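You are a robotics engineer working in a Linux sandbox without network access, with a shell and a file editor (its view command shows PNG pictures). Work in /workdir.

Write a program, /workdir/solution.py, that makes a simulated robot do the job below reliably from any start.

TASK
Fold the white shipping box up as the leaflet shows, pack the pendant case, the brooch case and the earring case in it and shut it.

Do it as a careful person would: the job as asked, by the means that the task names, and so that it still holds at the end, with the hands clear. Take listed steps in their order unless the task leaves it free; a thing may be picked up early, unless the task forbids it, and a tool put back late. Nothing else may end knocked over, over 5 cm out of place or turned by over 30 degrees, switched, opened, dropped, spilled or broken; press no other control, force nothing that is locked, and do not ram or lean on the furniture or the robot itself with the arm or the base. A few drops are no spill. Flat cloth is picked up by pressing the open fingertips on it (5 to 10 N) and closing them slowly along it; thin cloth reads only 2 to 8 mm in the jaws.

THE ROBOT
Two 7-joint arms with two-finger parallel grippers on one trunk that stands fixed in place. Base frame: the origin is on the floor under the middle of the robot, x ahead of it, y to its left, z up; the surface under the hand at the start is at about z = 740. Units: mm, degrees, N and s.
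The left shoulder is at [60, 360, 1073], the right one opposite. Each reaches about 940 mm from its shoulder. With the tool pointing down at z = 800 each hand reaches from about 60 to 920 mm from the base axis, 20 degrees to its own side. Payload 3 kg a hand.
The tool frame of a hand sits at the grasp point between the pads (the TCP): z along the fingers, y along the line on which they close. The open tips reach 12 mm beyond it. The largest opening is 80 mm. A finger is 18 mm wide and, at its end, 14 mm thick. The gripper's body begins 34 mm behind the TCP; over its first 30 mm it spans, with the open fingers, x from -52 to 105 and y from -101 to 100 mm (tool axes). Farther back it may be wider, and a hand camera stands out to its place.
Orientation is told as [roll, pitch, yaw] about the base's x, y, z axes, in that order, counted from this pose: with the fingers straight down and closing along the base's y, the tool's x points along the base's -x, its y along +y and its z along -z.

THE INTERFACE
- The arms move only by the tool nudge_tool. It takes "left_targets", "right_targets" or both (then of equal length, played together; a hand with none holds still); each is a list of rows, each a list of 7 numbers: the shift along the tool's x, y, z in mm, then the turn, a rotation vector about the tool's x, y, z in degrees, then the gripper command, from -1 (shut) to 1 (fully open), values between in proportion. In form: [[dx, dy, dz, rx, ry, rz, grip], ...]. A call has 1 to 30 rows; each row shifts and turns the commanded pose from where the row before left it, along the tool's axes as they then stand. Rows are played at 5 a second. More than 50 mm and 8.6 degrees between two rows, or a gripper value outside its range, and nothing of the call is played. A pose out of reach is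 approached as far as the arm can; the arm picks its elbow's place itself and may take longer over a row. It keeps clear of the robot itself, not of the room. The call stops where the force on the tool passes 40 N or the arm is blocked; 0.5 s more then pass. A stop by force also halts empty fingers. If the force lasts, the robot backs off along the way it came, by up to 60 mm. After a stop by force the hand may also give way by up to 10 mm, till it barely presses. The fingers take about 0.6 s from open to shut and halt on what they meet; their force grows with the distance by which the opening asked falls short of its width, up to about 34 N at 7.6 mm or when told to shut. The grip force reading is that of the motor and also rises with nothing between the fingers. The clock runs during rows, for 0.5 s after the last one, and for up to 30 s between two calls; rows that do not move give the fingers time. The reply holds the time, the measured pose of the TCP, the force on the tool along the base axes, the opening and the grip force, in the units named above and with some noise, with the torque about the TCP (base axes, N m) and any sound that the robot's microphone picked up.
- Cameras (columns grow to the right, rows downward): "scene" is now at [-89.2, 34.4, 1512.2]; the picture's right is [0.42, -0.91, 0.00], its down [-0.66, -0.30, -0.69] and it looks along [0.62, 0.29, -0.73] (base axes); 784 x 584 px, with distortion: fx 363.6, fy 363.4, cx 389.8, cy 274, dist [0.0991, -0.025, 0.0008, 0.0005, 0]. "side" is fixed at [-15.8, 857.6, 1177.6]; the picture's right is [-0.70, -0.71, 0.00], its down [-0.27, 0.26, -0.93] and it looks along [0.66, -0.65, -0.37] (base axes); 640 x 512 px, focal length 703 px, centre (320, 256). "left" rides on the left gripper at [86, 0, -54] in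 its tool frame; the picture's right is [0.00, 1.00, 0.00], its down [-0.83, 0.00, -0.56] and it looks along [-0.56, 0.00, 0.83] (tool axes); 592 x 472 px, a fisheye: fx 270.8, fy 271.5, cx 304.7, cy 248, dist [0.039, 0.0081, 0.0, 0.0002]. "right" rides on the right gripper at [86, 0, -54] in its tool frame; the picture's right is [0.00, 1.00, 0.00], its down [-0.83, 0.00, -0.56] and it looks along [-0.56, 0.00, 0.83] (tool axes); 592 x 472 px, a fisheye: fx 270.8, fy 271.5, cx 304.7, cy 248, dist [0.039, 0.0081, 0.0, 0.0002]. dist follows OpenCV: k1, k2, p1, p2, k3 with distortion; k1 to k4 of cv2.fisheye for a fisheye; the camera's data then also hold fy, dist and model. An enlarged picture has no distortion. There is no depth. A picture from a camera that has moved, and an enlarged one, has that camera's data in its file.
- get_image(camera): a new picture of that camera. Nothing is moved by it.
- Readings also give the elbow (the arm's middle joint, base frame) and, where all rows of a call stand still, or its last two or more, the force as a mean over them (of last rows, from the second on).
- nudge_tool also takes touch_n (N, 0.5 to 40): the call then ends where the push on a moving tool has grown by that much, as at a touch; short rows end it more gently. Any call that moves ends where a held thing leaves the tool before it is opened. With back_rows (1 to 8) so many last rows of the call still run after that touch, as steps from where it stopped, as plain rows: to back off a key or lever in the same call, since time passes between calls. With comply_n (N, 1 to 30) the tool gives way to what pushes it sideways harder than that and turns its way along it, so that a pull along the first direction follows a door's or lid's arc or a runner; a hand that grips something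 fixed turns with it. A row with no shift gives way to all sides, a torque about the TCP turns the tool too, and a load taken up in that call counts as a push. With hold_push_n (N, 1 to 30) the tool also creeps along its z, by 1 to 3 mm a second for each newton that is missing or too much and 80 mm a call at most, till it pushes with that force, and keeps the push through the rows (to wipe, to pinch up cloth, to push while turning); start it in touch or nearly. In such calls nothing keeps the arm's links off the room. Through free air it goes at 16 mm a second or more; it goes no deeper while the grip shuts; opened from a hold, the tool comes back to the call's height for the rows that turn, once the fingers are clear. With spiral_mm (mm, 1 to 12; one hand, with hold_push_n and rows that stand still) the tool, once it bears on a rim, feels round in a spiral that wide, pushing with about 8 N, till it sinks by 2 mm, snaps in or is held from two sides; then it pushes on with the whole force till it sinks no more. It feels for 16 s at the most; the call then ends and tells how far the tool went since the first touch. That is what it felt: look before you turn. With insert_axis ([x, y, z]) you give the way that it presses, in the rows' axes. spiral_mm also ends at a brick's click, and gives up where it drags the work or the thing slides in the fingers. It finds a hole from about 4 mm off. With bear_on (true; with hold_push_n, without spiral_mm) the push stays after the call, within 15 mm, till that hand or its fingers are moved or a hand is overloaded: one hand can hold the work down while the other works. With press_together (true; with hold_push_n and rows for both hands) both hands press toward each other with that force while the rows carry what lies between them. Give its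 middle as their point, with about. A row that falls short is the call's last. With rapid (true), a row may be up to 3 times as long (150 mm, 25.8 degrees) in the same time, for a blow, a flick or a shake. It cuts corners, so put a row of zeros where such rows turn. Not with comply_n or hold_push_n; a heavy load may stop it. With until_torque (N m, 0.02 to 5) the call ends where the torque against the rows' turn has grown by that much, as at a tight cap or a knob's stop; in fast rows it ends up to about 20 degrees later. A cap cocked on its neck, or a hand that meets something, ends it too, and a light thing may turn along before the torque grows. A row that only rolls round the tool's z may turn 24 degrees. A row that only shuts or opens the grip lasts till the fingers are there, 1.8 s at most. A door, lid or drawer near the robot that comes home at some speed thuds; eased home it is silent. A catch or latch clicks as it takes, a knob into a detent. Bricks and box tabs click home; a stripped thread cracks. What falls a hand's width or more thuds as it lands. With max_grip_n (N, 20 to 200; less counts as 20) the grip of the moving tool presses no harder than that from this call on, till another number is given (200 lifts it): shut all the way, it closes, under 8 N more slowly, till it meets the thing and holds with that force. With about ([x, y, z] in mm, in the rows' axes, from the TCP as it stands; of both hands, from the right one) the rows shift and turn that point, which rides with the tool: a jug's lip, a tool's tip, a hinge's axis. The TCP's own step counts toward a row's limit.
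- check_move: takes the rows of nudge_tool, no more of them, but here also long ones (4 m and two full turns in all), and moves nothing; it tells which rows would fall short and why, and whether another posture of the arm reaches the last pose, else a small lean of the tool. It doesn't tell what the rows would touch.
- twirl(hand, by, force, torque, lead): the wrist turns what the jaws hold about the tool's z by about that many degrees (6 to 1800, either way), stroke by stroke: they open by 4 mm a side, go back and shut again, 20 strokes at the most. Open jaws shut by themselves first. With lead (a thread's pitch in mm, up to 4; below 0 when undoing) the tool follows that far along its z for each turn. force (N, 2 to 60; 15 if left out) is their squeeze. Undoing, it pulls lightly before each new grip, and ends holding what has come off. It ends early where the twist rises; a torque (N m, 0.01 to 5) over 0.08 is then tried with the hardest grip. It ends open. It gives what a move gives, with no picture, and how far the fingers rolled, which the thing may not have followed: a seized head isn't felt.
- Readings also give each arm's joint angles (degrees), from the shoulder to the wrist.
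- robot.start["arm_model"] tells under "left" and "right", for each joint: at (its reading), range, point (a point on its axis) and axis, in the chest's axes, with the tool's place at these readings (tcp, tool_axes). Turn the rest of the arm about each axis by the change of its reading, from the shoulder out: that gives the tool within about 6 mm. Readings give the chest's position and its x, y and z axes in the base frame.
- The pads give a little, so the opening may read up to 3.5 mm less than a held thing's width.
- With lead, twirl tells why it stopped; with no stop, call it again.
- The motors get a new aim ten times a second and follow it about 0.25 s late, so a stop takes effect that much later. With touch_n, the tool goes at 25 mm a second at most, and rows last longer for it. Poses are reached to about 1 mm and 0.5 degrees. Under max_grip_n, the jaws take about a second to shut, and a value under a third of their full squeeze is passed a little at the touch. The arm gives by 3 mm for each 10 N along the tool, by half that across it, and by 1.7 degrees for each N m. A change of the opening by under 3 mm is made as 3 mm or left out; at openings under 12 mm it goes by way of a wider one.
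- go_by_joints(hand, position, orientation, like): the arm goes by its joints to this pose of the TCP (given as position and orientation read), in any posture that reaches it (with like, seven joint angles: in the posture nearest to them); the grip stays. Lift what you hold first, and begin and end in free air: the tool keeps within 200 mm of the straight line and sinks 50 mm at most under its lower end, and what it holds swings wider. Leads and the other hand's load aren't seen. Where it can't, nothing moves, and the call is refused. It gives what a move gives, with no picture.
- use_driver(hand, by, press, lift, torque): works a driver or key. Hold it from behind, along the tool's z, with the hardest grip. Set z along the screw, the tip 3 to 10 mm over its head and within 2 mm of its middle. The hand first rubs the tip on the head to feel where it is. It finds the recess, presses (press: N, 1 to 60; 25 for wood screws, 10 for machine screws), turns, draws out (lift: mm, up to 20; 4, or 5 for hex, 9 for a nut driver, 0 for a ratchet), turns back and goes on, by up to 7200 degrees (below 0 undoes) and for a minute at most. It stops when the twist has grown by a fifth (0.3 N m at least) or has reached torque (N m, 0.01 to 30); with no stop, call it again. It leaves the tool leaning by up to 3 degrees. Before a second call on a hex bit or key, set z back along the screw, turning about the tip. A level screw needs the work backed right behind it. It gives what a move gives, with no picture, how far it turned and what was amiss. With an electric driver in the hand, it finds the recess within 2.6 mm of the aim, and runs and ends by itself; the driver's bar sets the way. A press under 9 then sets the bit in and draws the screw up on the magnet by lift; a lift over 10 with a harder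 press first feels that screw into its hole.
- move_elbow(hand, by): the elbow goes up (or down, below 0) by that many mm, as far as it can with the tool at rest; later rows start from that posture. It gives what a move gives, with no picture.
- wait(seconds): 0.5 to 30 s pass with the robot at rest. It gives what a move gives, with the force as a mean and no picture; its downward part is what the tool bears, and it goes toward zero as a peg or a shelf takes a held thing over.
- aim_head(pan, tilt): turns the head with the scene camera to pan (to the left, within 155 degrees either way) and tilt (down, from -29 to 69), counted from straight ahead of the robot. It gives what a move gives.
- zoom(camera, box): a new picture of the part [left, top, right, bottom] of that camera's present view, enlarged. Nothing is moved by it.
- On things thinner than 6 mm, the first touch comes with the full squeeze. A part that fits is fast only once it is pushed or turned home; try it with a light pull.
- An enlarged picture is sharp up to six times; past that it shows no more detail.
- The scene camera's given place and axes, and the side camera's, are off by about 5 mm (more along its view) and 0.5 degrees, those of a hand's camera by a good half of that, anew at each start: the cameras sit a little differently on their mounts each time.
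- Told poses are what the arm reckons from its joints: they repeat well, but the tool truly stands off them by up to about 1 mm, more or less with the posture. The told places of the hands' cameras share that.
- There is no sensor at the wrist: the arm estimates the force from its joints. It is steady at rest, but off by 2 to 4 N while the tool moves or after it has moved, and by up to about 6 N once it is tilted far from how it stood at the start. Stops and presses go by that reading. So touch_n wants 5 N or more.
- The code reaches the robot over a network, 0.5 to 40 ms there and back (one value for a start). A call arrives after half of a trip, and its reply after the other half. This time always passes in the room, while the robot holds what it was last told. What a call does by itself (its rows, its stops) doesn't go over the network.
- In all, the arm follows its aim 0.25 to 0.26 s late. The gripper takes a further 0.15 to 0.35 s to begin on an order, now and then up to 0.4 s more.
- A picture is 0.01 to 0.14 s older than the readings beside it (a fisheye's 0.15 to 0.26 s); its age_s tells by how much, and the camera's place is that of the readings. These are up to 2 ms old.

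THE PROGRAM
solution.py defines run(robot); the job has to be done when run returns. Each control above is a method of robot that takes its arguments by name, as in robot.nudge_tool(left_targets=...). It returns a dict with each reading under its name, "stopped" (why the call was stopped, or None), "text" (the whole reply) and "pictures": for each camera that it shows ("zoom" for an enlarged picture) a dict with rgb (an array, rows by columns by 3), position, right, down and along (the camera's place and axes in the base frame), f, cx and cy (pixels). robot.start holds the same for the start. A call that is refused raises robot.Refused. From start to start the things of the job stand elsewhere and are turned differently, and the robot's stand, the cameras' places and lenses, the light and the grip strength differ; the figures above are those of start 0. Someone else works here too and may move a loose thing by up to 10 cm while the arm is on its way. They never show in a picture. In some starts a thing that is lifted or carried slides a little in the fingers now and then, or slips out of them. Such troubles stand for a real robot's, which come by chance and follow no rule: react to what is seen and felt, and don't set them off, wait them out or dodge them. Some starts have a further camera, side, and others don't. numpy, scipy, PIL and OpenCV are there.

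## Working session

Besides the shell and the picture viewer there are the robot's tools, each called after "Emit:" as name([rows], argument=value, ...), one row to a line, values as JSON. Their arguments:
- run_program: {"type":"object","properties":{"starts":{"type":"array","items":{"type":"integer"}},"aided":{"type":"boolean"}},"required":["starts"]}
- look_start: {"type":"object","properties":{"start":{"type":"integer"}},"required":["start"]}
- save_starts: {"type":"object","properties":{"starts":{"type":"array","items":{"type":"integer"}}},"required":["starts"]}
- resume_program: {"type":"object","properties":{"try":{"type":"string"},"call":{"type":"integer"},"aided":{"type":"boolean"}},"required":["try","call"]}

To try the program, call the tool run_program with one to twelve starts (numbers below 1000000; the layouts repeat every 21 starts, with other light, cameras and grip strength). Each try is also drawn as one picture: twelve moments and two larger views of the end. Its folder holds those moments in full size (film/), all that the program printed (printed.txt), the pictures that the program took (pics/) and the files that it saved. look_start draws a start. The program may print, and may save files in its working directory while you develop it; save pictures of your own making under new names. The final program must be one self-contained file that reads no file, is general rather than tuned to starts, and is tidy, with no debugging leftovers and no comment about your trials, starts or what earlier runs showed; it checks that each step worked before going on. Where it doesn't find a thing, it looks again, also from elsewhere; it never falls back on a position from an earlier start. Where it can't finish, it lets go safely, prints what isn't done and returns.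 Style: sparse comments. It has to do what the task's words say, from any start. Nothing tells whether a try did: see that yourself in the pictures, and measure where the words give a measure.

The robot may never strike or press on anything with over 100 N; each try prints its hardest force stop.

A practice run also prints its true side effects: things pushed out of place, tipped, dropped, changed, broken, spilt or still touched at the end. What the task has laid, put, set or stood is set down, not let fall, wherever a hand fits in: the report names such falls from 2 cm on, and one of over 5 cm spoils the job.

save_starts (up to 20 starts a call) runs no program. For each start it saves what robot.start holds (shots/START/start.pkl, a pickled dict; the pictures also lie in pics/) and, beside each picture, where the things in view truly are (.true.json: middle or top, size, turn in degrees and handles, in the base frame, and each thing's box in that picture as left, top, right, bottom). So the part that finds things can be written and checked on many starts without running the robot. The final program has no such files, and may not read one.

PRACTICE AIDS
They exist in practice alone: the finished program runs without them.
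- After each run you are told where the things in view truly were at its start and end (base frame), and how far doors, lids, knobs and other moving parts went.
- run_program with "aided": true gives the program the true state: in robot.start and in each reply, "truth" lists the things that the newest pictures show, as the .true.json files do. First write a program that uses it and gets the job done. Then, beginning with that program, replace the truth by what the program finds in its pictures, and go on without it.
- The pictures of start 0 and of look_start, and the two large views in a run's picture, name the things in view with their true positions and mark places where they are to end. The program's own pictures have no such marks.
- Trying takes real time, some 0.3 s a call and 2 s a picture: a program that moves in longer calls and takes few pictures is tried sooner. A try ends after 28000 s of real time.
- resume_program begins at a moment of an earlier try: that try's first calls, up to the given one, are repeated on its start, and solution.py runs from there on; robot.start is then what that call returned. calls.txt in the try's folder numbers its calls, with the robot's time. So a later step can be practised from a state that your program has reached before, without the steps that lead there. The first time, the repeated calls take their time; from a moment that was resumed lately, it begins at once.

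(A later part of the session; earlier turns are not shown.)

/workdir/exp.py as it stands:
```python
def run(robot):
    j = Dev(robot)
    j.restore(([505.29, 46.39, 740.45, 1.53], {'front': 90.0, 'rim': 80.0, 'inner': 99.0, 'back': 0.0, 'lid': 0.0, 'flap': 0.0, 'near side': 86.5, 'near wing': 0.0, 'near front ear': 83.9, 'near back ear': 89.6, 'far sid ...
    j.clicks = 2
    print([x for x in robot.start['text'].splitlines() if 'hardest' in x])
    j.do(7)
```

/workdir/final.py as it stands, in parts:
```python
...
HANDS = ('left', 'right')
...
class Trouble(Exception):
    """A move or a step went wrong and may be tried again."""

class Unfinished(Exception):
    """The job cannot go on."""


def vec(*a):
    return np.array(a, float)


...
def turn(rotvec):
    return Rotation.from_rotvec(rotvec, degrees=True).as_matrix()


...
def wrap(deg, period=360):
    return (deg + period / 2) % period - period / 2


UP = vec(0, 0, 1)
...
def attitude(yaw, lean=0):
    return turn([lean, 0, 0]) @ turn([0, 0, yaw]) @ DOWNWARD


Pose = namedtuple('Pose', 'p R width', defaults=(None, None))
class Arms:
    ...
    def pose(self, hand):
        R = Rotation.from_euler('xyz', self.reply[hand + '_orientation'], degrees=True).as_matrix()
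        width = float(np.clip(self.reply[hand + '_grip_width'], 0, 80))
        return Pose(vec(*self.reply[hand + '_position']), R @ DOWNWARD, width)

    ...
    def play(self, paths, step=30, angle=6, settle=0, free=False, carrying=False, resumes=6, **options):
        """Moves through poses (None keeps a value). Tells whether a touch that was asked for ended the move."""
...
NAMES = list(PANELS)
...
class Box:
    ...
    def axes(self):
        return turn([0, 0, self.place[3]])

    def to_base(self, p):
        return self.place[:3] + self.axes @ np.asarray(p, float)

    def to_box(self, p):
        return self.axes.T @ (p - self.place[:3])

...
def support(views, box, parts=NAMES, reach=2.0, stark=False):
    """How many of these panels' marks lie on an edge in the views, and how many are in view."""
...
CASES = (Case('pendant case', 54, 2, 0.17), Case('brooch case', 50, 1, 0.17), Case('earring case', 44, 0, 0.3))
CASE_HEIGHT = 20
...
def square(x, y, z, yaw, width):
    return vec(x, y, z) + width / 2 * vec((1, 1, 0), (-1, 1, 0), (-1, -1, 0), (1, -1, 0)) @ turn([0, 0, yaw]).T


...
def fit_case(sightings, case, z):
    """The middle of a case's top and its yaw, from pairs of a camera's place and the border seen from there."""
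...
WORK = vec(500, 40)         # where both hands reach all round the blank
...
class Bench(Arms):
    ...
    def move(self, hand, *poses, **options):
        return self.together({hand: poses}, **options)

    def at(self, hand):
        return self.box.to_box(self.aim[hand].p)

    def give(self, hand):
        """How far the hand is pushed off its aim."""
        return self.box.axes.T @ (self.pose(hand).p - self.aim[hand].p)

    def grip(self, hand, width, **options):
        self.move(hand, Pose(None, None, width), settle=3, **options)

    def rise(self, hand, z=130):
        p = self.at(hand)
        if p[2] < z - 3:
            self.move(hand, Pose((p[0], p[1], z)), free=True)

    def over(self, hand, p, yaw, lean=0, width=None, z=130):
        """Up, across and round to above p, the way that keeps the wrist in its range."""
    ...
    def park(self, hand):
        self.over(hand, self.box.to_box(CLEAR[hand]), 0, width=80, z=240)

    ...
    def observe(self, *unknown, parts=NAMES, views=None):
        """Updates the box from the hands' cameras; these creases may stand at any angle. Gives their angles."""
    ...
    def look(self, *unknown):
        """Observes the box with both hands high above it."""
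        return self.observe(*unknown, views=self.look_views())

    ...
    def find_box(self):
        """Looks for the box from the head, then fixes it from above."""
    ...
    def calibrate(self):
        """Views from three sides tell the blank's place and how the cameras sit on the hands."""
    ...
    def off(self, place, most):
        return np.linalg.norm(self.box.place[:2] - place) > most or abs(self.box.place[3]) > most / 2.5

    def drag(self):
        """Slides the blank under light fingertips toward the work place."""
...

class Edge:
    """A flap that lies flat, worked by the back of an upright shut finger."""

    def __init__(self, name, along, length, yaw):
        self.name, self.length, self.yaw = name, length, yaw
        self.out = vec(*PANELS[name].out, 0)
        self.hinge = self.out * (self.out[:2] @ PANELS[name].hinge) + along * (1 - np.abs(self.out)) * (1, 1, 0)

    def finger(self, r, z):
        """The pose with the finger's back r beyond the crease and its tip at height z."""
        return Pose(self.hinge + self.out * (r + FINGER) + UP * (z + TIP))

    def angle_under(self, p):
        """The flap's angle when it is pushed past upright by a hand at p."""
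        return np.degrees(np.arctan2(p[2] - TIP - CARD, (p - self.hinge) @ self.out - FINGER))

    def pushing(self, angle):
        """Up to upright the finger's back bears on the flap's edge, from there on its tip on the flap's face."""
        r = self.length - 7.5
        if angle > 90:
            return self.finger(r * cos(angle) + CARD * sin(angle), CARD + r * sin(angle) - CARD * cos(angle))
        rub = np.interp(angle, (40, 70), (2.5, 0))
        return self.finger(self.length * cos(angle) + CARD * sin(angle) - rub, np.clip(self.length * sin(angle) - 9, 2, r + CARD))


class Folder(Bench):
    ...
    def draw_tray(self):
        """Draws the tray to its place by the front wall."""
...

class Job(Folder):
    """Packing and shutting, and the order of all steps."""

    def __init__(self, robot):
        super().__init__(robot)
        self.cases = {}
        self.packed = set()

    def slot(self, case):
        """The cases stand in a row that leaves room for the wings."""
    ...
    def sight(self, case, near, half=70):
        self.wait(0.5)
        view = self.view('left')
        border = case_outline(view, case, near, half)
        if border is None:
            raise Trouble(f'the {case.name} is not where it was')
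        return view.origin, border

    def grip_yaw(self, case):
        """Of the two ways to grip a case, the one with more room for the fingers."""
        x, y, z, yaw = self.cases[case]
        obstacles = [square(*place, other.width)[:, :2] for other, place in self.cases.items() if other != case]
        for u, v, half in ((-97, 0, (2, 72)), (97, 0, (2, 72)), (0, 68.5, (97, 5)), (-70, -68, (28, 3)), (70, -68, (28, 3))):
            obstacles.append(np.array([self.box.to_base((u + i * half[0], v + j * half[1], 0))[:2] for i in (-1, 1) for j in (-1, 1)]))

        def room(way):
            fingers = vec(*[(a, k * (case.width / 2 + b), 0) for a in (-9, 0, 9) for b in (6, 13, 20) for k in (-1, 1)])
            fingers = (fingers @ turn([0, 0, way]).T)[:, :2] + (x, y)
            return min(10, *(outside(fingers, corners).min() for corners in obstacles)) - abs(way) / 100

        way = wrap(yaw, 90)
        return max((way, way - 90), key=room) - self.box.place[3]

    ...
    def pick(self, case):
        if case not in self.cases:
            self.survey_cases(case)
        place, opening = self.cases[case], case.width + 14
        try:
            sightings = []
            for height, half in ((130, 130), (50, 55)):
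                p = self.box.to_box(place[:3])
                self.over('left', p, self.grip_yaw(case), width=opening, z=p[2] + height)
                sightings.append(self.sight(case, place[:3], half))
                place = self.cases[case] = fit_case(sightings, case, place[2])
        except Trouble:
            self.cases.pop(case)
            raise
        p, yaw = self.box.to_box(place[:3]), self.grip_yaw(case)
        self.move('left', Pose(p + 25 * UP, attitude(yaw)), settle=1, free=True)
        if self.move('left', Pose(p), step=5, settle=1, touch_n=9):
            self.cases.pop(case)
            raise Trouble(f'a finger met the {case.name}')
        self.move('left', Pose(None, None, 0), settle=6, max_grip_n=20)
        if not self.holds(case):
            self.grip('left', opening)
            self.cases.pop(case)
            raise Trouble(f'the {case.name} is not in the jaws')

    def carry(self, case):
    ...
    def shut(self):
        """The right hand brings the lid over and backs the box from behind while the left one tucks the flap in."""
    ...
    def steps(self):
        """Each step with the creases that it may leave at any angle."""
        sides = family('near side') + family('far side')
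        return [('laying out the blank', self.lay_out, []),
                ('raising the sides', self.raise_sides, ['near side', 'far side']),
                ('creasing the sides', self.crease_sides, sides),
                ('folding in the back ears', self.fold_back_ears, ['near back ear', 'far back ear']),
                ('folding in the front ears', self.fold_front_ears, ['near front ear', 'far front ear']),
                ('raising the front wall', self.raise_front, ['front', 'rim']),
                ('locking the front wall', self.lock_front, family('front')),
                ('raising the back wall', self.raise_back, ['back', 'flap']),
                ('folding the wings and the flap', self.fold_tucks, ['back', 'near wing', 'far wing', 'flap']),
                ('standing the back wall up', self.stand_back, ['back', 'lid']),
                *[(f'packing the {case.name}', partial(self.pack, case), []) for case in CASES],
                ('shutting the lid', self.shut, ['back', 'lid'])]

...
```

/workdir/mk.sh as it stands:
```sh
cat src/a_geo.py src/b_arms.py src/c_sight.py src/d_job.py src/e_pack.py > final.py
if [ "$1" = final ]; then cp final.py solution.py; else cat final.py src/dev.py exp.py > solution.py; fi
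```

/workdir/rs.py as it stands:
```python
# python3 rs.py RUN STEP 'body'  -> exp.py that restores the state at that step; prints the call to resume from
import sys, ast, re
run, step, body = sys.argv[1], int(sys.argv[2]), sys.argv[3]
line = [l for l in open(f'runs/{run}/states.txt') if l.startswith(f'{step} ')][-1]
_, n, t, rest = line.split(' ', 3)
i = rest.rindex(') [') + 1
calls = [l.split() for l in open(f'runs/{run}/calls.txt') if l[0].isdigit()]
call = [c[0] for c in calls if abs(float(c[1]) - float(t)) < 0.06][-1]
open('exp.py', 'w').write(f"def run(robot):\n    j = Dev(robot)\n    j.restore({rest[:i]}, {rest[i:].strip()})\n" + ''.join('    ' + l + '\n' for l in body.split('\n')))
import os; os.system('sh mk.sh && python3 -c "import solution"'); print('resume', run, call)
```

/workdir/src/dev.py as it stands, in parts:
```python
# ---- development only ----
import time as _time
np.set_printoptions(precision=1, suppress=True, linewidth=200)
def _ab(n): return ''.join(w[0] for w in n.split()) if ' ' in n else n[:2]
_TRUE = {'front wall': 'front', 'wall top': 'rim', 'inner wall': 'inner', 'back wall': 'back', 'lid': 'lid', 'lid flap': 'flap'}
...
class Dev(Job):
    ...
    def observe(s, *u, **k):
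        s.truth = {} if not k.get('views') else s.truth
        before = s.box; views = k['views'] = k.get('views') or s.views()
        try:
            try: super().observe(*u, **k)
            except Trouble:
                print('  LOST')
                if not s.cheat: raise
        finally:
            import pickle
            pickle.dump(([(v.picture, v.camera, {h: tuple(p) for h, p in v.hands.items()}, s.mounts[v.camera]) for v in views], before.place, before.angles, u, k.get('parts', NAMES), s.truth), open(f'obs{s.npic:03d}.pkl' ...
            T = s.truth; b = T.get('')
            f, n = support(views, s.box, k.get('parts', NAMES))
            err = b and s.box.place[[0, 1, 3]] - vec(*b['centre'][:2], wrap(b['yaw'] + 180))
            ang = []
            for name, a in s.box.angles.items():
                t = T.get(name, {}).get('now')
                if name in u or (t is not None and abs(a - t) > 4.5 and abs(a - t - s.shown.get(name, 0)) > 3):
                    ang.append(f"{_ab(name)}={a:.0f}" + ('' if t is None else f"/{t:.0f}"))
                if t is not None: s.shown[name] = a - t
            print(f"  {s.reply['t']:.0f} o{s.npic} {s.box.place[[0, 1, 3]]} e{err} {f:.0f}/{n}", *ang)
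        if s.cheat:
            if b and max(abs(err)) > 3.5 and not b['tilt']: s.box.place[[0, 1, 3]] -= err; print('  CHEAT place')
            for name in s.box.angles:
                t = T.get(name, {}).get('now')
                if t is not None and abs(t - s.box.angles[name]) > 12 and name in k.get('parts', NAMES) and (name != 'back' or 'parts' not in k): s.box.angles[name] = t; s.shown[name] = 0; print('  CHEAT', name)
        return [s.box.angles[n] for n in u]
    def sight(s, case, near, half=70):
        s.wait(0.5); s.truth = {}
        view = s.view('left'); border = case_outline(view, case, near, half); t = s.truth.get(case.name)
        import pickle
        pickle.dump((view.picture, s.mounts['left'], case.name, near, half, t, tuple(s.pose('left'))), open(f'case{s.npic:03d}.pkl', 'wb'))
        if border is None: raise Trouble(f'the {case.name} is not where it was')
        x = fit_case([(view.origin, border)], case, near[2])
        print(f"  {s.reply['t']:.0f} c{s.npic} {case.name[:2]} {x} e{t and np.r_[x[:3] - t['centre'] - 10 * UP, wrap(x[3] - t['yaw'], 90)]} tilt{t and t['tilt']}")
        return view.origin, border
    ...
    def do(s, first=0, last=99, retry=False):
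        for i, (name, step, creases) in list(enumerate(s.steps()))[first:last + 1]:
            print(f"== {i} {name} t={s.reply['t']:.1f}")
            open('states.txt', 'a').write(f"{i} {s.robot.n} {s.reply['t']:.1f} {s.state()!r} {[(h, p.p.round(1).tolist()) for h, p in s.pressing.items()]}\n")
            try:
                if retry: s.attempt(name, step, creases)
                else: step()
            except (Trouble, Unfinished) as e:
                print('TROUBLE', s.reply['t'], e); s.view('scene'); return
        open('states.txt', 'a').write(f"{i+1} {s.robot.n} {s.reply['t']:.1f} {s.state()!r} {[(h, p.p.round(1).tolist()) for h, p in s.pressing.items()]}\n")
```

Emit:
resume_program(try="069_start19", call=248, aided=true)

```text
start 19: the program ran to its end; ended at 792 s after 205 calls; force stops 0; side effects: none; picture: runs/076_start19/film.png
truly, at the start (base frame, mm): white shipping box middle [670.0, 120.0, 741.0], turned -180.0 degrees; pendant case middle [677.0, 381.0, 756.0], turned 92.0 degrees; white shipping box inside top [670.0, 118.0, 743.0], turned -180.0 degrees; brooch case middle [593.0, 370.0, 756.0], turned 97.0 degrees; earring case middle [510.0, 360.0, 756.0], turned 102.0 degrees; white shipping box back wall middle [670.0, 24.0, 741.0], turned to -0.0 degrees (shut 90.0, open 0.0); white shipping box lid middle [670.0, -67.0, 741.0], turned to 0.0 degrees (shut 90.0, open 0.0); white shipping box left back ear middle [790.0, 24.0, 741.0], turned to 0.0 degrees (shut 90.0, open 0.0); white shipping box right back ear middle [550.0, 24.0, 741.0], turned to 0.0 degrees (shut 90.0, open 0.0); white shipping box left lid wing middle [780.0, -70.0, 741.0], turned to 0.0 degrees (shut 90.0, open 0.0);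 white shipping box right lid wing middle [560.0, -70.0, 741.0], turned to 0.0 degrees (shut 90.0, open 0.0); white shipping box left side middle [791.0, 120.0, 741.0], turned to 0.0 degrees (shut 90.0, open 0.0); white shipping box right side middle [549.0, 120.0, 741.0], turned to 0.0 degrees (shut 90.0, open 0.0); white shipping box lid flap middle [670.0, -153.0, 741.0], turned to 0.0 degrees (shut 90.0, open 0.0); box leaflet middle [930.0, 60.0, 873.0], turned -90.0 degrees; white shipping box front wall middle [670.0, 215.0, 741.0], turned to -0.0 degrees (shut 90.0, open 0.0)
truly, at the end (base frame, mm): white shipping box middle [503.0, 119.0, 741.0], turned -180.0 degrees; pendant case middle [449.0, 114.0, 753.0], turned 89.0 degrees; white shipping box inside top [503.0, 117.0, 743.0], turned -180.0 degrees; brooch case middle [677.0, 367.0, 756.0], turned 96.0 degrees; earring case middle [510.0, 360.0, 756.0], turned 102.0 degrees; order board middle [593.0, 370.0, 743.0], turned 97.0 degrees; white shipping box lid flap middle [505.0, -78.0, 885.0], turned to 62.7 degrees (shut 90.0, open 0.0); white shipping box wall top middle [503.0, 187.0, 790.0], turned to 80.5 degrees (shut 90.0, open 0.0); white shipping box front wall middle [503.0, 191.0, 766.0], turned to 89.5 degrees (shut 90.0, open 0.0); white shipping box inner wall middle [503.0, 183.0, 767.0], turned to 98.5 degrees (shut 90.0, open 0.0); white shipping box left side middle [600.0, 119.0, 766.0], turned to 88.8 degrees (shut 90.0, open 0.0); white shipping box right lid wing middle [413.0, -26.0, 836.0], turned to 91.7 degrees (shut 90.0, open 0.0); white shipping box lid middle [504.0, -36.0, 821.0], turned to 0.3 degrees (shut 90.0, open 0.0); white shipping box left lid wing middle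 [595.0, -25.0, 836.0], turned to 95.1 degrees (shut 90.0, open 0.0); white shipping box right side middle [406.0, 118.0, 766.0], turned to 88.8 degrees (shut 90.0, open 0.0); white shipping box left back ear middle [574.0, 52.0, 766.0], turned to 91.9 degrees (shut 90.0, open 0.0)
truly, parts that move: white shipping box back wall turns from 90 (shut) to 0 (open) degrees: -0 at the start, -0 to 44.8 on the way, 43.5 at the end; white shipping box lid turns from 90 (shut) to 0 (open) degrees: 0 at the start, -2.5 to 12.1 on the way, 0.3 at the end; white shipping box left back ear turns from 90 (shut) to 0 (open) degrees: 0 at the start, 0 to 91.9 on the way, 91.9 at the end; white shipping box right back ear turns from 90 (shut) to 0 (open) degrees: 0 at the start, 0 to 90.1 on the way, 90.1 at the end; white shipping box left lid wing turns from 90 (shut) to 0 (open) degrees: 0 at the start, 0 to 159.8 on the way, 95.1 at the end; white shipping box right lid wing turns from 90 (shut) to 0 (open) degrees: 0 at the start, 0 to 154.3 on the way, 91.7 at the end; white shipping box left side turns from 90 (shut) to 0 (open) degrees: 0 at the start, 0 to 88.9 on the way, 88.8 at the end; white shipping box right side turns from 90 (shut) to 0 (open) degrees: 0 at the start, 0 to 88.9 on the way, 88.8 at the end
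[]
== 7 raising the back wall t=451.4
  460 o2 [504.8  45.9   1.7] e[-0.2 -1.1 -0.3] 504/747 nfe=85/90
  475 o4 [499.9 114.5   0.2] e[-1.1 -1.5  0.2] 491/721
  481 o6 [500.4 114.4   0.1] e[-0.6 -1.6  0.1] 323/516 ffe=85/90
  486 o8 [500.3 114.5   0.1] e[-0.7 -1.5  0.1] 133/314 fr=84/90
  513 o10 [500.6 115.7   0.1] e[-0.4  0.7  0.1] 145/357
  518 o12 [499.7 114.5   0.2] e[-1.3 -0.5  0.2] 195/199
  544 o14 [501.  115.1  -0.1] e[-1.  -0.9 -0.1] 182/188 fl=36/35
  556 o16 [500.8 115.3   0. ] e[-1.2 -1.7  0. ] 428/590 in=108/99 nfe=85/90
  580 o18 [502.2 115.1  -0.1] e[-0.8 -0.9 -0.1] 385/544 ba=39/38 li=-1/0 ffe=80/90
== 8 folding the wings and the flap t=580.1
  592 o20 [502.5 116.3  -0.1] e[ 0.5 -0.7 -0.1] 427/585 ba=9/10 li=-1/-2
  598 o22 [501.2 116.6   0.2] e[-0.8 -0.4  0.2] 246/333
  603 o24 [500.4 116.4   0.3] e[-1.6  0.4  0.3] 204/212 ba=0/10
  640 o26 [501.3 116.1   0.7] e[-1.7  0.1 -0.3] 188/238 nw=91/92
  678 o28 [502.2 115.7   0.3] e[-1.8 -0.3  0.3] 169/217 fw=94/95
  700 o30 [503.4 115.7   0.1] e[-0.6 -0.3  0.1] 161/216 fl=63/63
  708 o32 [501.8 116.6   0.2] e[-1.2 -1.4  0.2] 275/427 ba=12
== 9 standing the back wall up t=708.0
  716 o34 [501.9 116.    0.3] e[-1.1 -2.   0.3] 373/546
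  753 o36 [502.8 117.    0.3] e[-0.2 -2.   0.3] 467/762 ba=45/44 li=-0/0 ffe=84/90
== 10 packing the pendant case t=752.8
  761 c38 pe [677.6 380.1 762.3   2. ] e[ 0.6 -0.9 -3.7  0. ] tilt0
  764 c39 pe [677.9 380.5 763.5   2. ] e[ 0.9 -0.5 -2.5  0. ] tilt0
  774 c40 pe [451.1 115.2 818.7  90.9] e[ 1.1  0.2 -1.3  0.9] tilt0
  786 c41 pe [448.9 113.4 760.4  -0.2] e[-0.1 -0.6 -2.6  0.8] tilt0
== 11 packing the brooch case t=785.5
  790 c42 br [595.  369.9 758.9   7.2] e[ 2.  -0.1 -7.1  0.2] tilt0
TROUBLE 792.2 the brooch case is not where it was
```

```bash
cd /workdir; cat > tj.py <<'E'
import sys,re,ast,numpy as np
for run in sys.argv[1:]:
    rows=[]
    for l in open(f'runs/{run}/joints.txt'):
        n,t=l.split()[:2]; a=[ast.literal_eval(x) for x in re.findall(r'\[.*?\]',l)]
        rows.append((float(t),a))
    log={l.split()[1]:l.split()[2] for l in open(f'runs/{run}/log.txt')}
    w=sorted(rows,key=lambda r:r[1][3][1])[:4]; print(run,'right elbow',[(r[0],r[1][3][1],log.get(f'{r[0]:.1f}')) for r in w])
    w=sorted(rows,key=lambda r:-r[1][1][1])[:2]; print('  left elbow',[(r[0],r[1][1][1],log.get(f'{r[0]:.1f}')) for r in w])
E
python3 tj.py 076_start19; python3 rs.py 076_start19 11 "j.clicks = 2
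j.packed.add(CASES[0])
j.do(11, retry=True)
j.true('end', 'back', 'lid', 'flap', 'near wing', 'far wing', cams=('scene', 'left', 'right'))"
```

```text
076_start19 right elbow [(720.5, -384.0, 'swing_back:5'), (711.6, -368.0, 'over:13'), (714.8, -368.0, 'over:13'), (715.8, -368.0, 'wait:wait')]
  left elbow [(756.6, 369.1, 'over:3'), (757.6, 369.1, 'wait:wait')]
resume 076_start19 444
```

Emit:
resume_program(try="076_start19", call=444, aided=true)

```text
start 19: the program ran to its end; ended at 915 s after 102 calls; force stops 0; side effects: none; picture: runs/077_start19/film.png
truly, at the start (base frame, mm): white shipping box middle [670.0, 120.0, 741.0], turned -180.0 degrees; pendant case middle [677.0, 381.0, 756.0], turned 92.0 degrees; white shipping box inside top [670.0, 118.0, 743.0], turned -180.0 degrees; brooch case middle [593.0, 370.0, 756.0], turned 97.0 degrees; earring case middle [510.0, 360.0, 756.0], turned 102.0 degrees; white shipping box back wall middle [670.0, 24.0, 741.0], turned to -0.0 degrees (shut 90.0, open 0.0); white shipping box lid middle [670.0, -67.0, 741.0], turned to 0.0 degrees (shut 90.0, open 0.0); white shipping box left back ear middle [790.0, 24.0, 741.0], turned to 0.0 degrees (shut 90.0, open 0.0); white shipping box right back ear middle [550.0, 24.0, 741.0], turned to 0.0 degrees (shut 90.0, open 0.0); white shipping box left lid wing middle [780.0, -70.0, 741.0], turned to 0.0 degrees (shut 90.0, open 0.0); white shipping box right lid wing middle [560.0, -70.0, 741.0], turned to 0.0 degrees (shut 90.0, open 0.0); white shipping box left side middle [791.0, 120.0, 741.0], turned to 0.0 degrees (shut 90.0, open 0.0); white shipping box right side middle [549.0, 120.0, 741.0], turned to 0.0 degrees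 (shut 90.0, open 0.0); white shipping box lid flap middle [670.0, -153.0, 741.0], turned to 0.0 degrees (shut 90.0, open 0.0); box leaflet middle [930.0, 60.0, 873.0], turned -90.0 degrees; white shipping box front wall middle [670.0, 215.0, 741.0], turned to -0.0 degrees (shut 90.0, open 0.0)
truly, at the end (base frame, mm): white shipping box middle [504.0, 118.0, 741.0], turned -180.0 degrees; pendant case middle [449.0, 113.0, 753.0], turned 89.0 degrees; white shipping box inside top [504.0, 116.0, 743.0], turned -180.0 degrees; brooch case middle [507.0, 113.0, 753.0], turned 90.0 degrees; earring case middle [562.0, 115.0, 753.0], turned 90.0 degrees; white shipping box wall top middle [504.0, 187.0, 790.0], turned to 80.6 degrees (shut 90.0, open 0.0); white shipping box back wall middle [504.0, 46.0, 766.0], turned to 87.5 degrees (shut 90.0, open 0.0); white shipping box front wall middle [504.0, 190.0, 766.0], turned to 89.5 degrees (shut 90.0, open 0.0); white shipping box inner wall middle [504.0, 183.0, 767.0], turned to 98.4 degrees (shut 90.0, open 0.0); white shipping box lid flap middle [504.0, 178.0, 766.0], turned to 85.5 degrees (shut 90.0, open 0.0); white shipping box right front ear middle [436.0, 186.0, 766.0], turned to 89.6 degrees (shut 90.0, open 0.0); white shipping box left back ear middle [574.0, 50.0, 766.0], turned to 89.7 degrees (shut 90.0, open 0.0); white shipping box right back ear middle [435.0, 49.0, 766.0], turned to 89.7 degrees (shut 90.0, open 0.0); white shipping box lid middle [504.0, 111.0, 787.0], turned to 94.2 degrees (shut 90.0, open 0.0); order board middle [593.0, 370.0, 743.0], turned 97.0 degrees; white shipping box right lid wing middle [412.0, 113.0, 769.0], turned to 91.6 degrees (shut 90.0, open 0.0)
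truly, parts that move: white shipping box back wall turns from 90 (shut) to 0 (open) degrees: -0 at the start, -0 to 90.6 on the way, 87.5 at the end; white shipping box lid turns from 90 (shut) to 0 (open) degrees: 0 at the start, -2.5 to 94.2 on the way, 94.2 at the end; white shipping box left back ear turns from 90 (shut) to 0 (open) degrees: 0 at the start, 0 to 91.9 on the way, 89.7 at the end; white shipping box right back ear turns from 90 (shut) to 0 (open) degrees: 0 at the start, 0 to 90.7 on the way, 89.7 at the end; white shipping box left lid wing turns from 90 (shut) to 0 (open) degrees: 0 at the start, 0 to 159.8 on the way, 94.8 at the end; white shipping box right lid wing turns from 90 (shut) to 0 (open) degrees: 0 at the start, 0 to 154.3 on the way, 91.6 at the end; white shipping box left side turns from 90 (shut) to 0 (open) degrees: 0 at the start, 0 to 88.9 on the way, 88.8 at the end; white shipping box right side turns from 90 (shut) to 0 (open) degrees: 0 at the start, 0 to 89.5 on the way, 89.5 at the end
== 11 packing the brooch case t=785.5
  793 c2 br [594.3 369.8 760.5   7.1] e[ 1.3 -0.2 -5.5  0.1] tilt0
packing the brooch case: the brooch case is not where it was
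  802 o5 [502.8 116.8   0.4] e[-0.2 -2.2  0.4] 433/709 in=110/98 nfe=84/90
  810 c7 br [679.5 367.2 759.5   5.8] e[ 2.5  0.2 -6.5 -0.2] tilt0
  813 c8 br [679.4 367.4 762.3   5.8] e[ 2.4  0.4 -3.7 -0.2] tilt0
  823 c9 br [508.9 116.2 818.    1.1] e[ 1.9  0.2 -2.   1.1] tilt0
  834 c10 br [507.6 113.7 759.6  89.8] e[ 0.6 -0.3 -3.4 -0.2] tilt0
== 12 packing the earring case t=834.4
  839 c11 ea [511.2 359.7 762.5  12.2] e[ 1.2 -0.3 -3.5  0.2] tilt0
  841 c12 ea [512.5 360.1 762.2  12.2] e[ 2.5  0.1 -3.8  0.2] tilt0
  850 c13 ea [561.3 116.4 818.9   1.4] e[ 0.3  0.4 -1.1  0.4] tilt0
  861 c14 ea [562.9 115.  759.1  89.9] e[ 1.9  0.  -3.9 -0.1] tilt0
== 13 shutting the lid t=861.4
  868 o16 [503.  117.2   0.5] e[ 0.  -1.8  0.5] 326/568 nfe=80/90
  CHEAT inner
  915 o18 [503.6 116.5   0.5] e[-0.4 -1.5  0.5] 318/431 li=91/94 nfe=85/90
  # 915 end [ -0.6 150.5 150.6] [1. 3. 0.] w77.7 g0  ba=87.5 fl=85.5 li=94.2 nw=91.6
```

View /workdir/runs/077_start19/film.png

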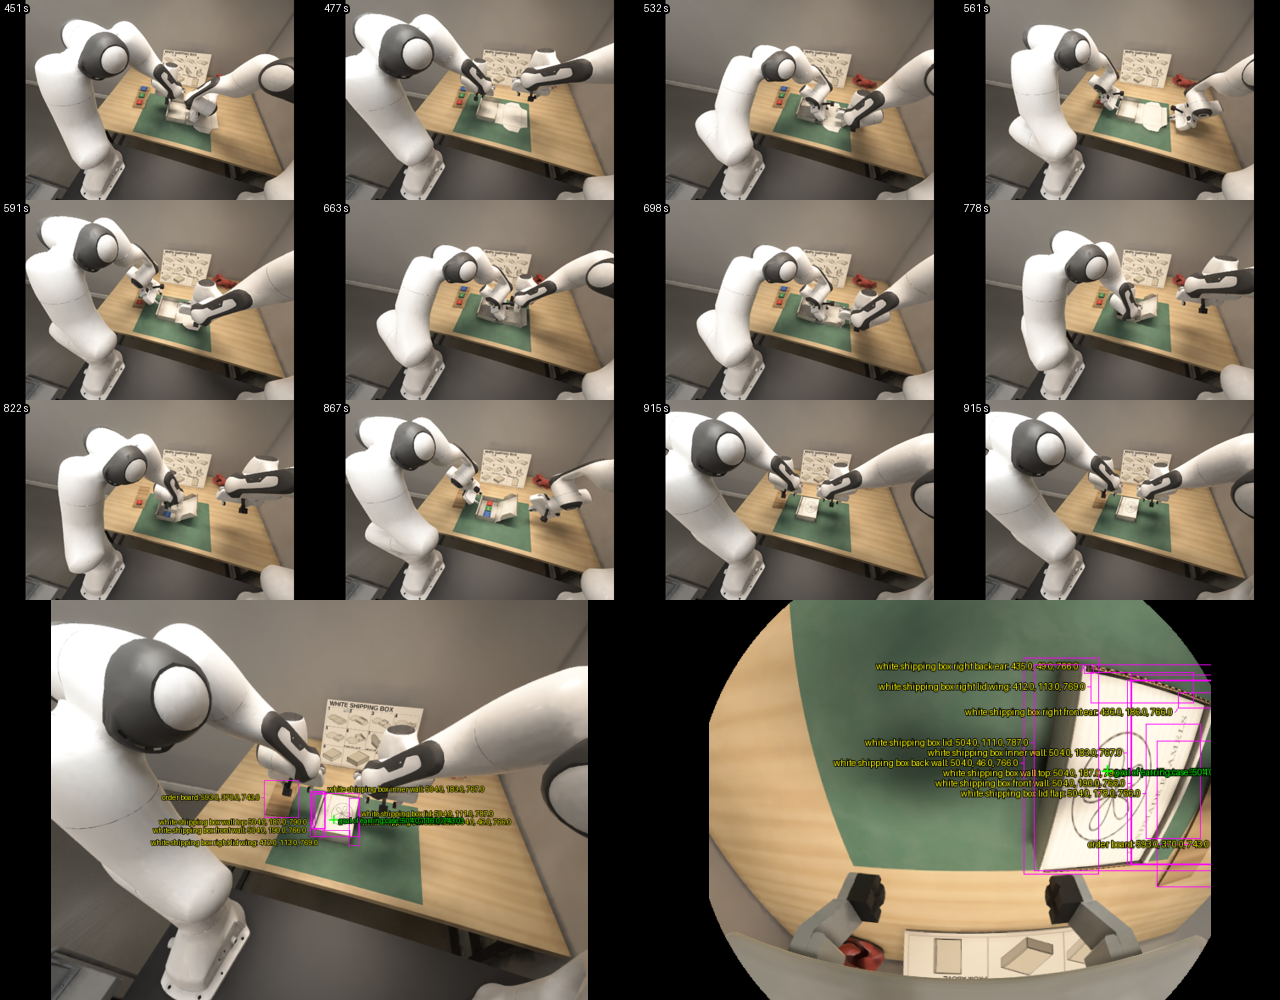

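```bash
cd /workdir; tail -27 runs/077_start19/log.txt | cut -c1-170; ls runs/077_start19/pics | tail -6
```

```text
68 861.4 wait:wait l[58.4 -2.1 99.5]F[-1 1 0]w55.6g0 r[-55.3 -366.9 239.6]F[-1 -1 -0]w79.8g0 
70 863.4 over:7 l[58.3 -2.2 99.7]F[1 2 1]w55.6g0 R[-20.2 -284.8 129.7]F[-2 -1 -0]w0.0g16 
71 864.3 rise:2 L[58.2 -2.6 129.7]F[1 1 1]w55.6g0 r[-20.1 -285.2 129.3]F[-2 -1 -0]w0.0g16 
72 867.4 over:13 L[0.4 73 129.9]F[-3 1 -0]w77.7g0 r[-20.3 -285.1 129.4]F[-2 -0 1]w0.0g16 
73 868.4 wait:wait l[0.5 72.9 129.9]F[-2 2 -1]w77.7g0 r[-20.2 -285.1 129.4]F[-2 -0 1]w0.0g15 
76 869.7 bear_down:3 L[0.1 72.4 71.4]F[-0 1 -1]w77.7g0 r[-20.8 -285.6 129.5]F[-2 0 0]w0.0g15 
77 871.6 bear_down:7 L[0.2 72.1 65.5]F[-8 -3 24]w77.5g0 r[-21.2 -285.6 129.6]F[-2 0 0]w0.0g16 
78 873.1 shut:4 l[0.2 72 65.4]F[-9 -1 25]w77.5g0 R[-20.1 -228.8 99.9]F[-2 -0 1]w0.0g15 
79 877.4 shut:19 l[0.3 72 65.4]F[-8 -1 24]w77.5g0 R[-20 -121.2 100.3]F[-3 -3 1]w79.6g0 
80 882.7 shut:24 l[0.7 72.3 65.4]F[-9 -1 24]w77.5g0 R[-20.1 -53.3 78.7]F[-1 -2 0]w79.4g0 
81 883.6 shut:2 L[-0.2 72.1 67.1]F[-2 0 -0]w77.7g0 r[-19.6 -53 78.7]F[-1 -2 2]w79.6g0 
82 885.3 shut:6 L[0.3 118.7 90.3]F[-2 1 0]w77.7g0 r[-19.6 -53.1 78.7]F[-1 -2 1]w79.8g0 
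83 886.6 shut:4 l[0.3 118.7 90.1]F[-2 1 0]w77.7g0 R[-20 -45.9 66.2]F[-0 -1 1]w79.8g0 
84 891.0 shut:19 L[0.2 71.3 70.7]F[-2 5 1]w77.7g0 r[-20 -46.3 66.1]F[-2 -3 1]w79.8g1 
85 892.1 shut:3 L[-0.1 72.6 67.8]F[-1 3 0]w77.7g0 R[-19.5 -45.3 65 ]F[-1 -4 4]w80.0g0 
86 893.0 shut:2 L[-0.2 72.7 67.1]F[-3 2 1]w77.7g0 R[-19.6 -44.7 63.5]F[-1 -2 3]w79.8g1 
87 894.1 shut:3 L[-0.2 72.9 67 ]F[-3 3 1]w77.7g0 R[-19.7 -44.1 61.6]F[-1 -5 3]w79.8g1 
88 897.2 shut:13 L[0.2 123.4 95 ]F[-1 2 -0]w77.7g0 r[-19.8 -43.6 61.6]F[-2 -2 2]w79.8g0 
89 900.2 shut:12 l[0.4 123.2 95 ]F[-2 2 -1]w77.7g0 R[-19.9 -40.9 44.9]F[-2 -1 5]w79.8g0 
90 903.7 wait:wait l[0.4 123.2 95 ]F[-2 2 -1]w77.7g0 r[-20 -41.1 44.4]F[-1 -1 4]w79.8g1 
91 904.8 shut:3 l[0.4 123.3 94.9]F[-2 2 -1]w77.7g0 R[-19.7 -42.6 47.7]F[-0 -0 0]w79.6g0 
92 907.9 shut:13 l[0.4 123.2 94.9]F[-2 3 -0]w77.7g0 R[-19.8 -63.5 107.7]F[-2 -0 -1]w79.6g0 
93 908.8 rise:2 L[0.2 123.8 129.6]F[0 0 1]w77.7g0 r[-19.5 -63.3 107.5]F[-2 1 -1]w79.6g0 
94 912.0 over:13 L[-0.2 150 150.8]F[2 2 -0]w77.7g0 r[-19.8 -63.3 107.6]F[-1 -1 -1]w79.6g0 
95 912.7 rise:1 l[0.2 149.9 150.5]F[1 2 1]w77.7g0 R[-19.8 -63.6 129.4]F[-2 -1 -1]w79.6g0 
96 913.9 over:3 l[0.1 149.7 150.6]F[1 3 0]w77.7g0 R[0.4 -150.4 150 ]F[0 -0 1]w79.6g0 
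97 914.9 wait:wait l[0.1 149.8 150.6]F[1 3 0]w77.7g0 r[0.5 -150.4 149.8]F[0 -0 1]w79.6g0 
603_scene.json
603_scene.png
604_left.json
604_left.png
605_right.json
605_right.png
```

```bash
cd /workdir; python3 ed.py src/e_pack.py <<'E'
    def holds(self, case):
        return self.aim['left'].width < 1 and abs(self.pose('left').width - case.width) < 5

    def carry(self, case):
        """Takes the case low to the box and lifts it just over the front wall."""
        slot, p = self.slot(case), self.at('left')
        way = [Pose(vec(p[0], p[1], 52))]
        if p[1] > 125:
            way += [Pose(vec(slot[0], 125, 52), attitude(0)), Pose(vec(slot[0], 120, OVER_WALLS))]
        else:
            way += [Pose(vec(p[0], p[1], OVER_WALLS), attitude(0))]
        self.move('left', *way, Pose(vec(slot[0], slot[1], OVER_WALLS)), step=25, carrying=True, free=True)

    def in_jaws(self, case):
        """How the case is shifted and turned against the hand."""
        tcp = self.pose('left').p
        sighting = self.sight(case, tcp, 55)
        if not self.holds(case):
            raise Trouble(f'the {case.name} slipped out')
        place = fit_case([sighting], case, tcp[2])
        return self.box.axes.T @ (place[:3] - tcp), wrap(place[3] - self.box.place[3], 90)

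    def set_down(self, case):
        for _ in range(3):
            offset, twist = self.in_jaws(case)
            p = self.slot(case) - turn([0, 0, -twist]) @ offset
            self.move('left', Pose(vec(p[0], p[1], OVER_WALLS), attitude(-twist)), settle=1, carrying=True, free=True)
            if not self.move('left', Pose(p + 6 * UP), step=5, carrying=True, touch_n=9) or self.at('left')[2] < p[2] + 10:
                break
            self.move('left', Pose(vec(p[0], p[1], OVER_WALLS), attitude(0)), step=10, settle=1, carrying=True, free=True)
        self.release()

    def release(self):
        """Lowers a held case till it stands, and lets it go."""
        while self.give('left')[2] < 0.9 and self.at('left')[2] > 10:
            self.move('left', Pose(self.at('left') - 2 * UP), step=2, settle=1, carrying=True)
        self.grip('left', self.pose('left').width + 14)
        self.rise('left', 100)

    def in_slot(self, case):
        goal = self.box.to_base(self.slot(case))
        place = self.cases[case] = fit_case([self.sight(case, goal)], case, goal[2])
        miss = np.r_[self.box.to_box(place[:3]) - self.slot(case), wrap(place[3] - self.box.place[3], 90)]
        return np.all(np.abs(miss) < (4.5, 14, 11, 7))

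    def pack(self, case):
        self.draw_tray()
        self.park('right')
        self.packed.discard(case)
        self.pick(case)
        self.carry(case)
        self.set_down(case)
        if not self.in_slot(case):
            raise Trouble(f'the {case.name} does not lie in its place')
        self.packed.add(case)

    def check_packing(self):
        self.over('left', (25, 0), 0, width=80)
        for case in CASES:
            if not self.in_slot(case):
                self.pack(case)

    def lay_out(self):
        self.find_box()
        self.drag()
        self.place_blank(9)
        self.calibrate()

    def back_off(self):
        """Takes the working hand out along its fingers, then the holding one straight up."""
        if any(self.holds(case) for case in CASES):
            self.release()
        for hand in sorted(HANDS, key=lambda h: h in self.pressing):
            _, R, width = self.pose(hand)
            holding = hand in self.pressing
            if self.aim[hand].width < width - 3:
                self.grip(hand, min(width + 24, 80))
            if self.at(hand)[2] < 220:
                self.play({hand: [Pose(self.aim[hand].p + (14 * UP if holding else -40 * R[:, 2]))]}, step=5)
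                self.rise(hand)

    def recover(self, creases):
        """Gets both hands clear and finds out how the box stands."""
        self.back_off()
        try:
            self.look(*creases)
        except Trouble:
            self.find_box()
            self.observe(*creases)
        if self.calibrated and self.box.angles['front'] < 20:
            self.place_blank(25)

    def attempt(self, name, step, creases):
        for count in range(6):
            try:
                if count:
                    self.recover(creases)
                step()
                return True
            except (Trouble, self.robot.Refused) as trouble:
                print(f'{name}: {trouble}')
        return False

    def finish(self):
        for part in (self.back_off, partial(self.park, 'left'), partial(self.park, 'right')):
            try:
                part()
            except (Trouble, self.robot.Refused) as trouble:
                print(f'getting clear: {trouble}')


E
python3 - <<'E'
p='src/e_pack.py'; s=open(p).read()
def rep(a,b):
    global s
    assert s.count(a)==1,(a,s.count(a)); s=s.replace(a,b)
s=s.rstrip()+'''


def run(robot):
    job = Job(robot)
    steps = job.steps()
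    while steps and job.attempt(*steps[0]):
        steps.pop(0)
    job.finish()
    print('Not done: ' + ', '.join(step[0] for step in steps) if steps else 'The box is folded, packed and shut.')
'''
rep("\nclass Job(Folder):","\n\nOVER_WALLS = 51 + CASE_HEIGHT + 8\n\n\nclass Job(Folder):")
rep("""                ('shutting the lid'""","""                ('checking the packing', self.check_packing, []),
                ('shutting the lid'""")
rep("""            self.grip('left', opening)
            self.cases.pop(case)
            raise Trouble(f'the {case.name} is not in the jaws')
""","""            self.grip('left', opening)
            raise Trouble(f'the {case.name} is not in the jaws')
""")
rep("""        place, opening = self.cases[case], case.width + 14
        try:
            sightings = []
            for height, half in ((130, 130), (50, 55)):
                p = self.box.to_box(place[:3])
                self.over('left', p, self.grip_yaw(case), width=opening, z=p[2] + height)
                sightings.append(self.sight(case, place[:3], half))
                place = self.cases[case] = fit_case(sightings, case, place[2])
        except Trouble:
            self.cases.pop(case)
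            raise
        p, yaw = self.box.to_box(place[:3]), self.grip_yaw(case)
        self.move('left', Pose(p + 25 * UP, attitude(yaw)), settle=1, free=True)
        if self.move('left', Pose(p), step=5, settle=1, touch_n=9):
            self.cases.pop(case)
""","""        place, opening, sightings = self.cases.pop(case), case.width + 14, []
        for height, half in ((130, 130), (50, 55), (22, 55)):
            p = self.box.to_box(place[:3])
            self.over('left', p, self.grip_yaw(case, place), width=opening, z=p[2] + height)
            sightings.append(self.sight(case, place[:3], half))
            before, place = place, fit_case(sightings[-1:], case, place[2])
            if len(sightings) > 1 and np.linalg.norm(place[:2] - before[:2]) > 9:
                raise Trouble(f'the {case.name} has moved')
            place = fit_case(sightings, case, place[2])
        p, yaw = self.box.to_box(place[:3]), self.grip_yaw(case, place)
        self.move('left', Pose(p + 20 * UP, attitude(yaw)), settle=1, free=True)
        if self.move('left', Pose(p + UP), step=5, settle=1, touch_n=9):
""")
rep("def grip_yaw(self, case):","def grip_yaw(self, case, place):")
rep("""        x, y, z, yaw = self.cases[case]
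        obstacles = [square(*place, other.width)[:, :2] for other, place in self.cases.items() if other != case]
""","""        x, y, _, yaw = place
        obstacles = [square(*spot, other.width)[:, :2] for other, spot in self.cases.items()]
""")
open(p,'w').write(s)
p='src/d_job.py'; s=open(p).read()
rep("""

class Edge:""","""
    def place_blank(self, most):
        for _ in range(4):
            if not self.off(WORK, most):
                return
            self.drag()
        raise Trouble('the blank does not come to the work place')


class Edge:""")
open(p,'w').write(s)
p='src/a_geo.py'; s=open(p).read()
rep('''class Unfinished(Exception):
    """The job cannot go on."""


''','')
open(p,'w').write(s)
p='src/dev.py'; s=open(p).read()
rep("import time as _time\n","import time as _time\ndef say(*a): print(*a, file=open('out.txt', 'a'))\n")
rep("""print(f"  {s.reply['t']:.0f} o{s.npic}""","""say(f"  {s.reply['t']:.0f} o{s.npic}""")
rep("""print(f"  {s.reply['t']:.0f} c{s.npic}""","""say(f"  {s.reply['t']:.0f} c{s.npic}""")
rep("""print(f"== {i} {name}""","""say(f"== {i} {name}""")
rep("print('  LOST')","print(f'  LOST o{s.npic}')")
rep("print('  CHEAT place')","print(f'  CHEAT place o{s.npic}', err)")
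rep("> 12 and name in","> 12 and name not in ('inner', 'rim') and name in")
rep("s.box.angles[name] = t; s.shown[name] = 0; print('  CHEAT', name)","print(f'  CHEAT o{s.npic} {name} {s.box.angles[name]:.0f}/{t:.0f}'); s.box.angles[name] = t; s.shown[name] = 0")
rep("""                if retry: s.attempt(name, step, creases)
""","""                if retry:
                    if not s.attempt(name, step, creases): raise Trouble('gave up')
""")
rep("except (Trouble, Unfinished) as e:","except Trouble as e:")
rep("""{f:.0f}/{n}", *ang)""","""{f:.0f}/{n} s{f2 / max(n2, 1):.2f}/{n2}{'H' * bool(s.pressing)}", *ang)""")
rep("            err = b and","            f2, n2 = support(views, s.box, k.get('parts', NAMES), 3, True)\n            err = b and")
open(p,'w').write(s)
E
cat > exp.py <<'E'
def run(robot):
    j = Dev(robot)
    j.do(0, retry=True)
    j.finish()
E
sh mk.sh; python3 -c "import solution"; python3 -m pyflakes final.py 2>/dev/null; sed -n '/def survey_cases/,/def carry/p' src/e_pack.py
```

```text
    def survey_cases(self, wanted):
        """Looks over the table from a few places till the wanted case is seen."""
        for spot in ((540, 400), (480, 130), (640, 520), (380, 400)):
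            self.over('left', self.box.to_box(vec(*spot, 0)), 0, width=80, z=230)
            self.wait(0.5)
            view, z = self.view('left'), self.box.place[2] + CASE_HEIGHT + 4
            self.cases.pop(wanted, None)
            for case in CASES:
                border = case_outline(view, case, vec(spot[0] + 50, spot[1], z), 300)
                if border is not None and case not in self.packed:
                    self.cases[case] = fit_case([(view.origin, border)], case, z)
            if wanted in self.cases:
                return
        raise Trouble(f'the {wanted.name} is not in sight')

    def sight(self, case, near, half=70):
        self.wait(0.5)
        view = self.view('left')
        border = case_outline(view, case, near, half)
        if border is None:
            raise Trouble(f'the {case.name} is not where it was')
        return view.origin, border

    def grip_yaw(self, case, place):
        """Of the two ways to grip a case, the one with more room for the fingers."""
        x, y, _, yaw = place
        obstacles = [square(*spot, other.width)[:, :2] for other, spot in self.cases.items()]
        for u, v, half in ((-97, 0, (2, 72)), (97, 0, (2, 72)), (0, 68.5, (97, 5)), (-70, -68, (28, 3)), (70, -68, (28, 3))):
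            obstacles.append(np.array([self.box.to_base((u + i * half[0], v + j * half[1], 0))[:2] for i in (-1, 1) for j in (-1, 1)]))

        def room(way):
            fingers = vec(*[(a, k * (case.width / 2 + b), 0) for a in (-9, 0, 9) for b in (6, 13, 20) for k in (-1, 1)])
            fingers = (fingers @ turn([0, 0, way]).T)[:, :2] + (x, y)
            return min(10, *(outside(fingers, corners).min() for corners in obstacles)) - abs(way) / 100

        way = wrap(yaw, 90)
        return max((way, way - 90), key=room) - self.box.place[3]

    def holds(self, case):
        return self.aim['left'].width < 1 and abs(self.pose('left').width - case.width) < 5

    def pick(self, case):
        if case not in self.cases:
            self.survey_cases(case)
        place, opening, sightings = self.cases.pop(case), case.width + 14, []
        for height, half in ((130, 130), (50, 55), (22, 55)):
            p = self.box.to_box(place[:3])
            self.over('left', p, self.grip_yaw(case, place), width=opening, z=p[2] + height)
            sightings.append(self.sight(case, place[:3], half))
            before, place = place, fit_case(sightings[-1:], case, place[2])
            if len(sightings) > 1 and np.linalg.norm(place[:2] - before[:2]) > 9:
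                raise Trouble(f'the {case.name} has moved')
            place = fit_case(sightings, case, place[2])
        p, yaw = self.box.to_box(place[:3]), self.grip_yaw(case, place)
        self.move('left', Pose(p + 20 * UP, attitude(yaw)), settle=1, free=True)
        if self.move('left', Pose(p + UP), step=5, settle=1, touch_n=9):
            raise Trouble(f'a finger met the {case.name}')
        self.move('left', Pose(None, None, 0), settle=6, max_grip_n=20)
        if not self.holds(case):
            self.grip('left', opening)
            raise Trouble(f'the {case.name} is not in the jaws')

    def carry(self, case):
```

```bash
cd /workdir; python3 - <<'E'
p='src/e_pack.py'; s=open(p).read()
s=s.replace("""        self.pick(case)
        self.carry(case)
""","""        self.pick(case)
        self.observe()
        self.carry(case)
""")
open(p,'w').write(s)
E
sh mk.sh
```

```text
(no output)
```

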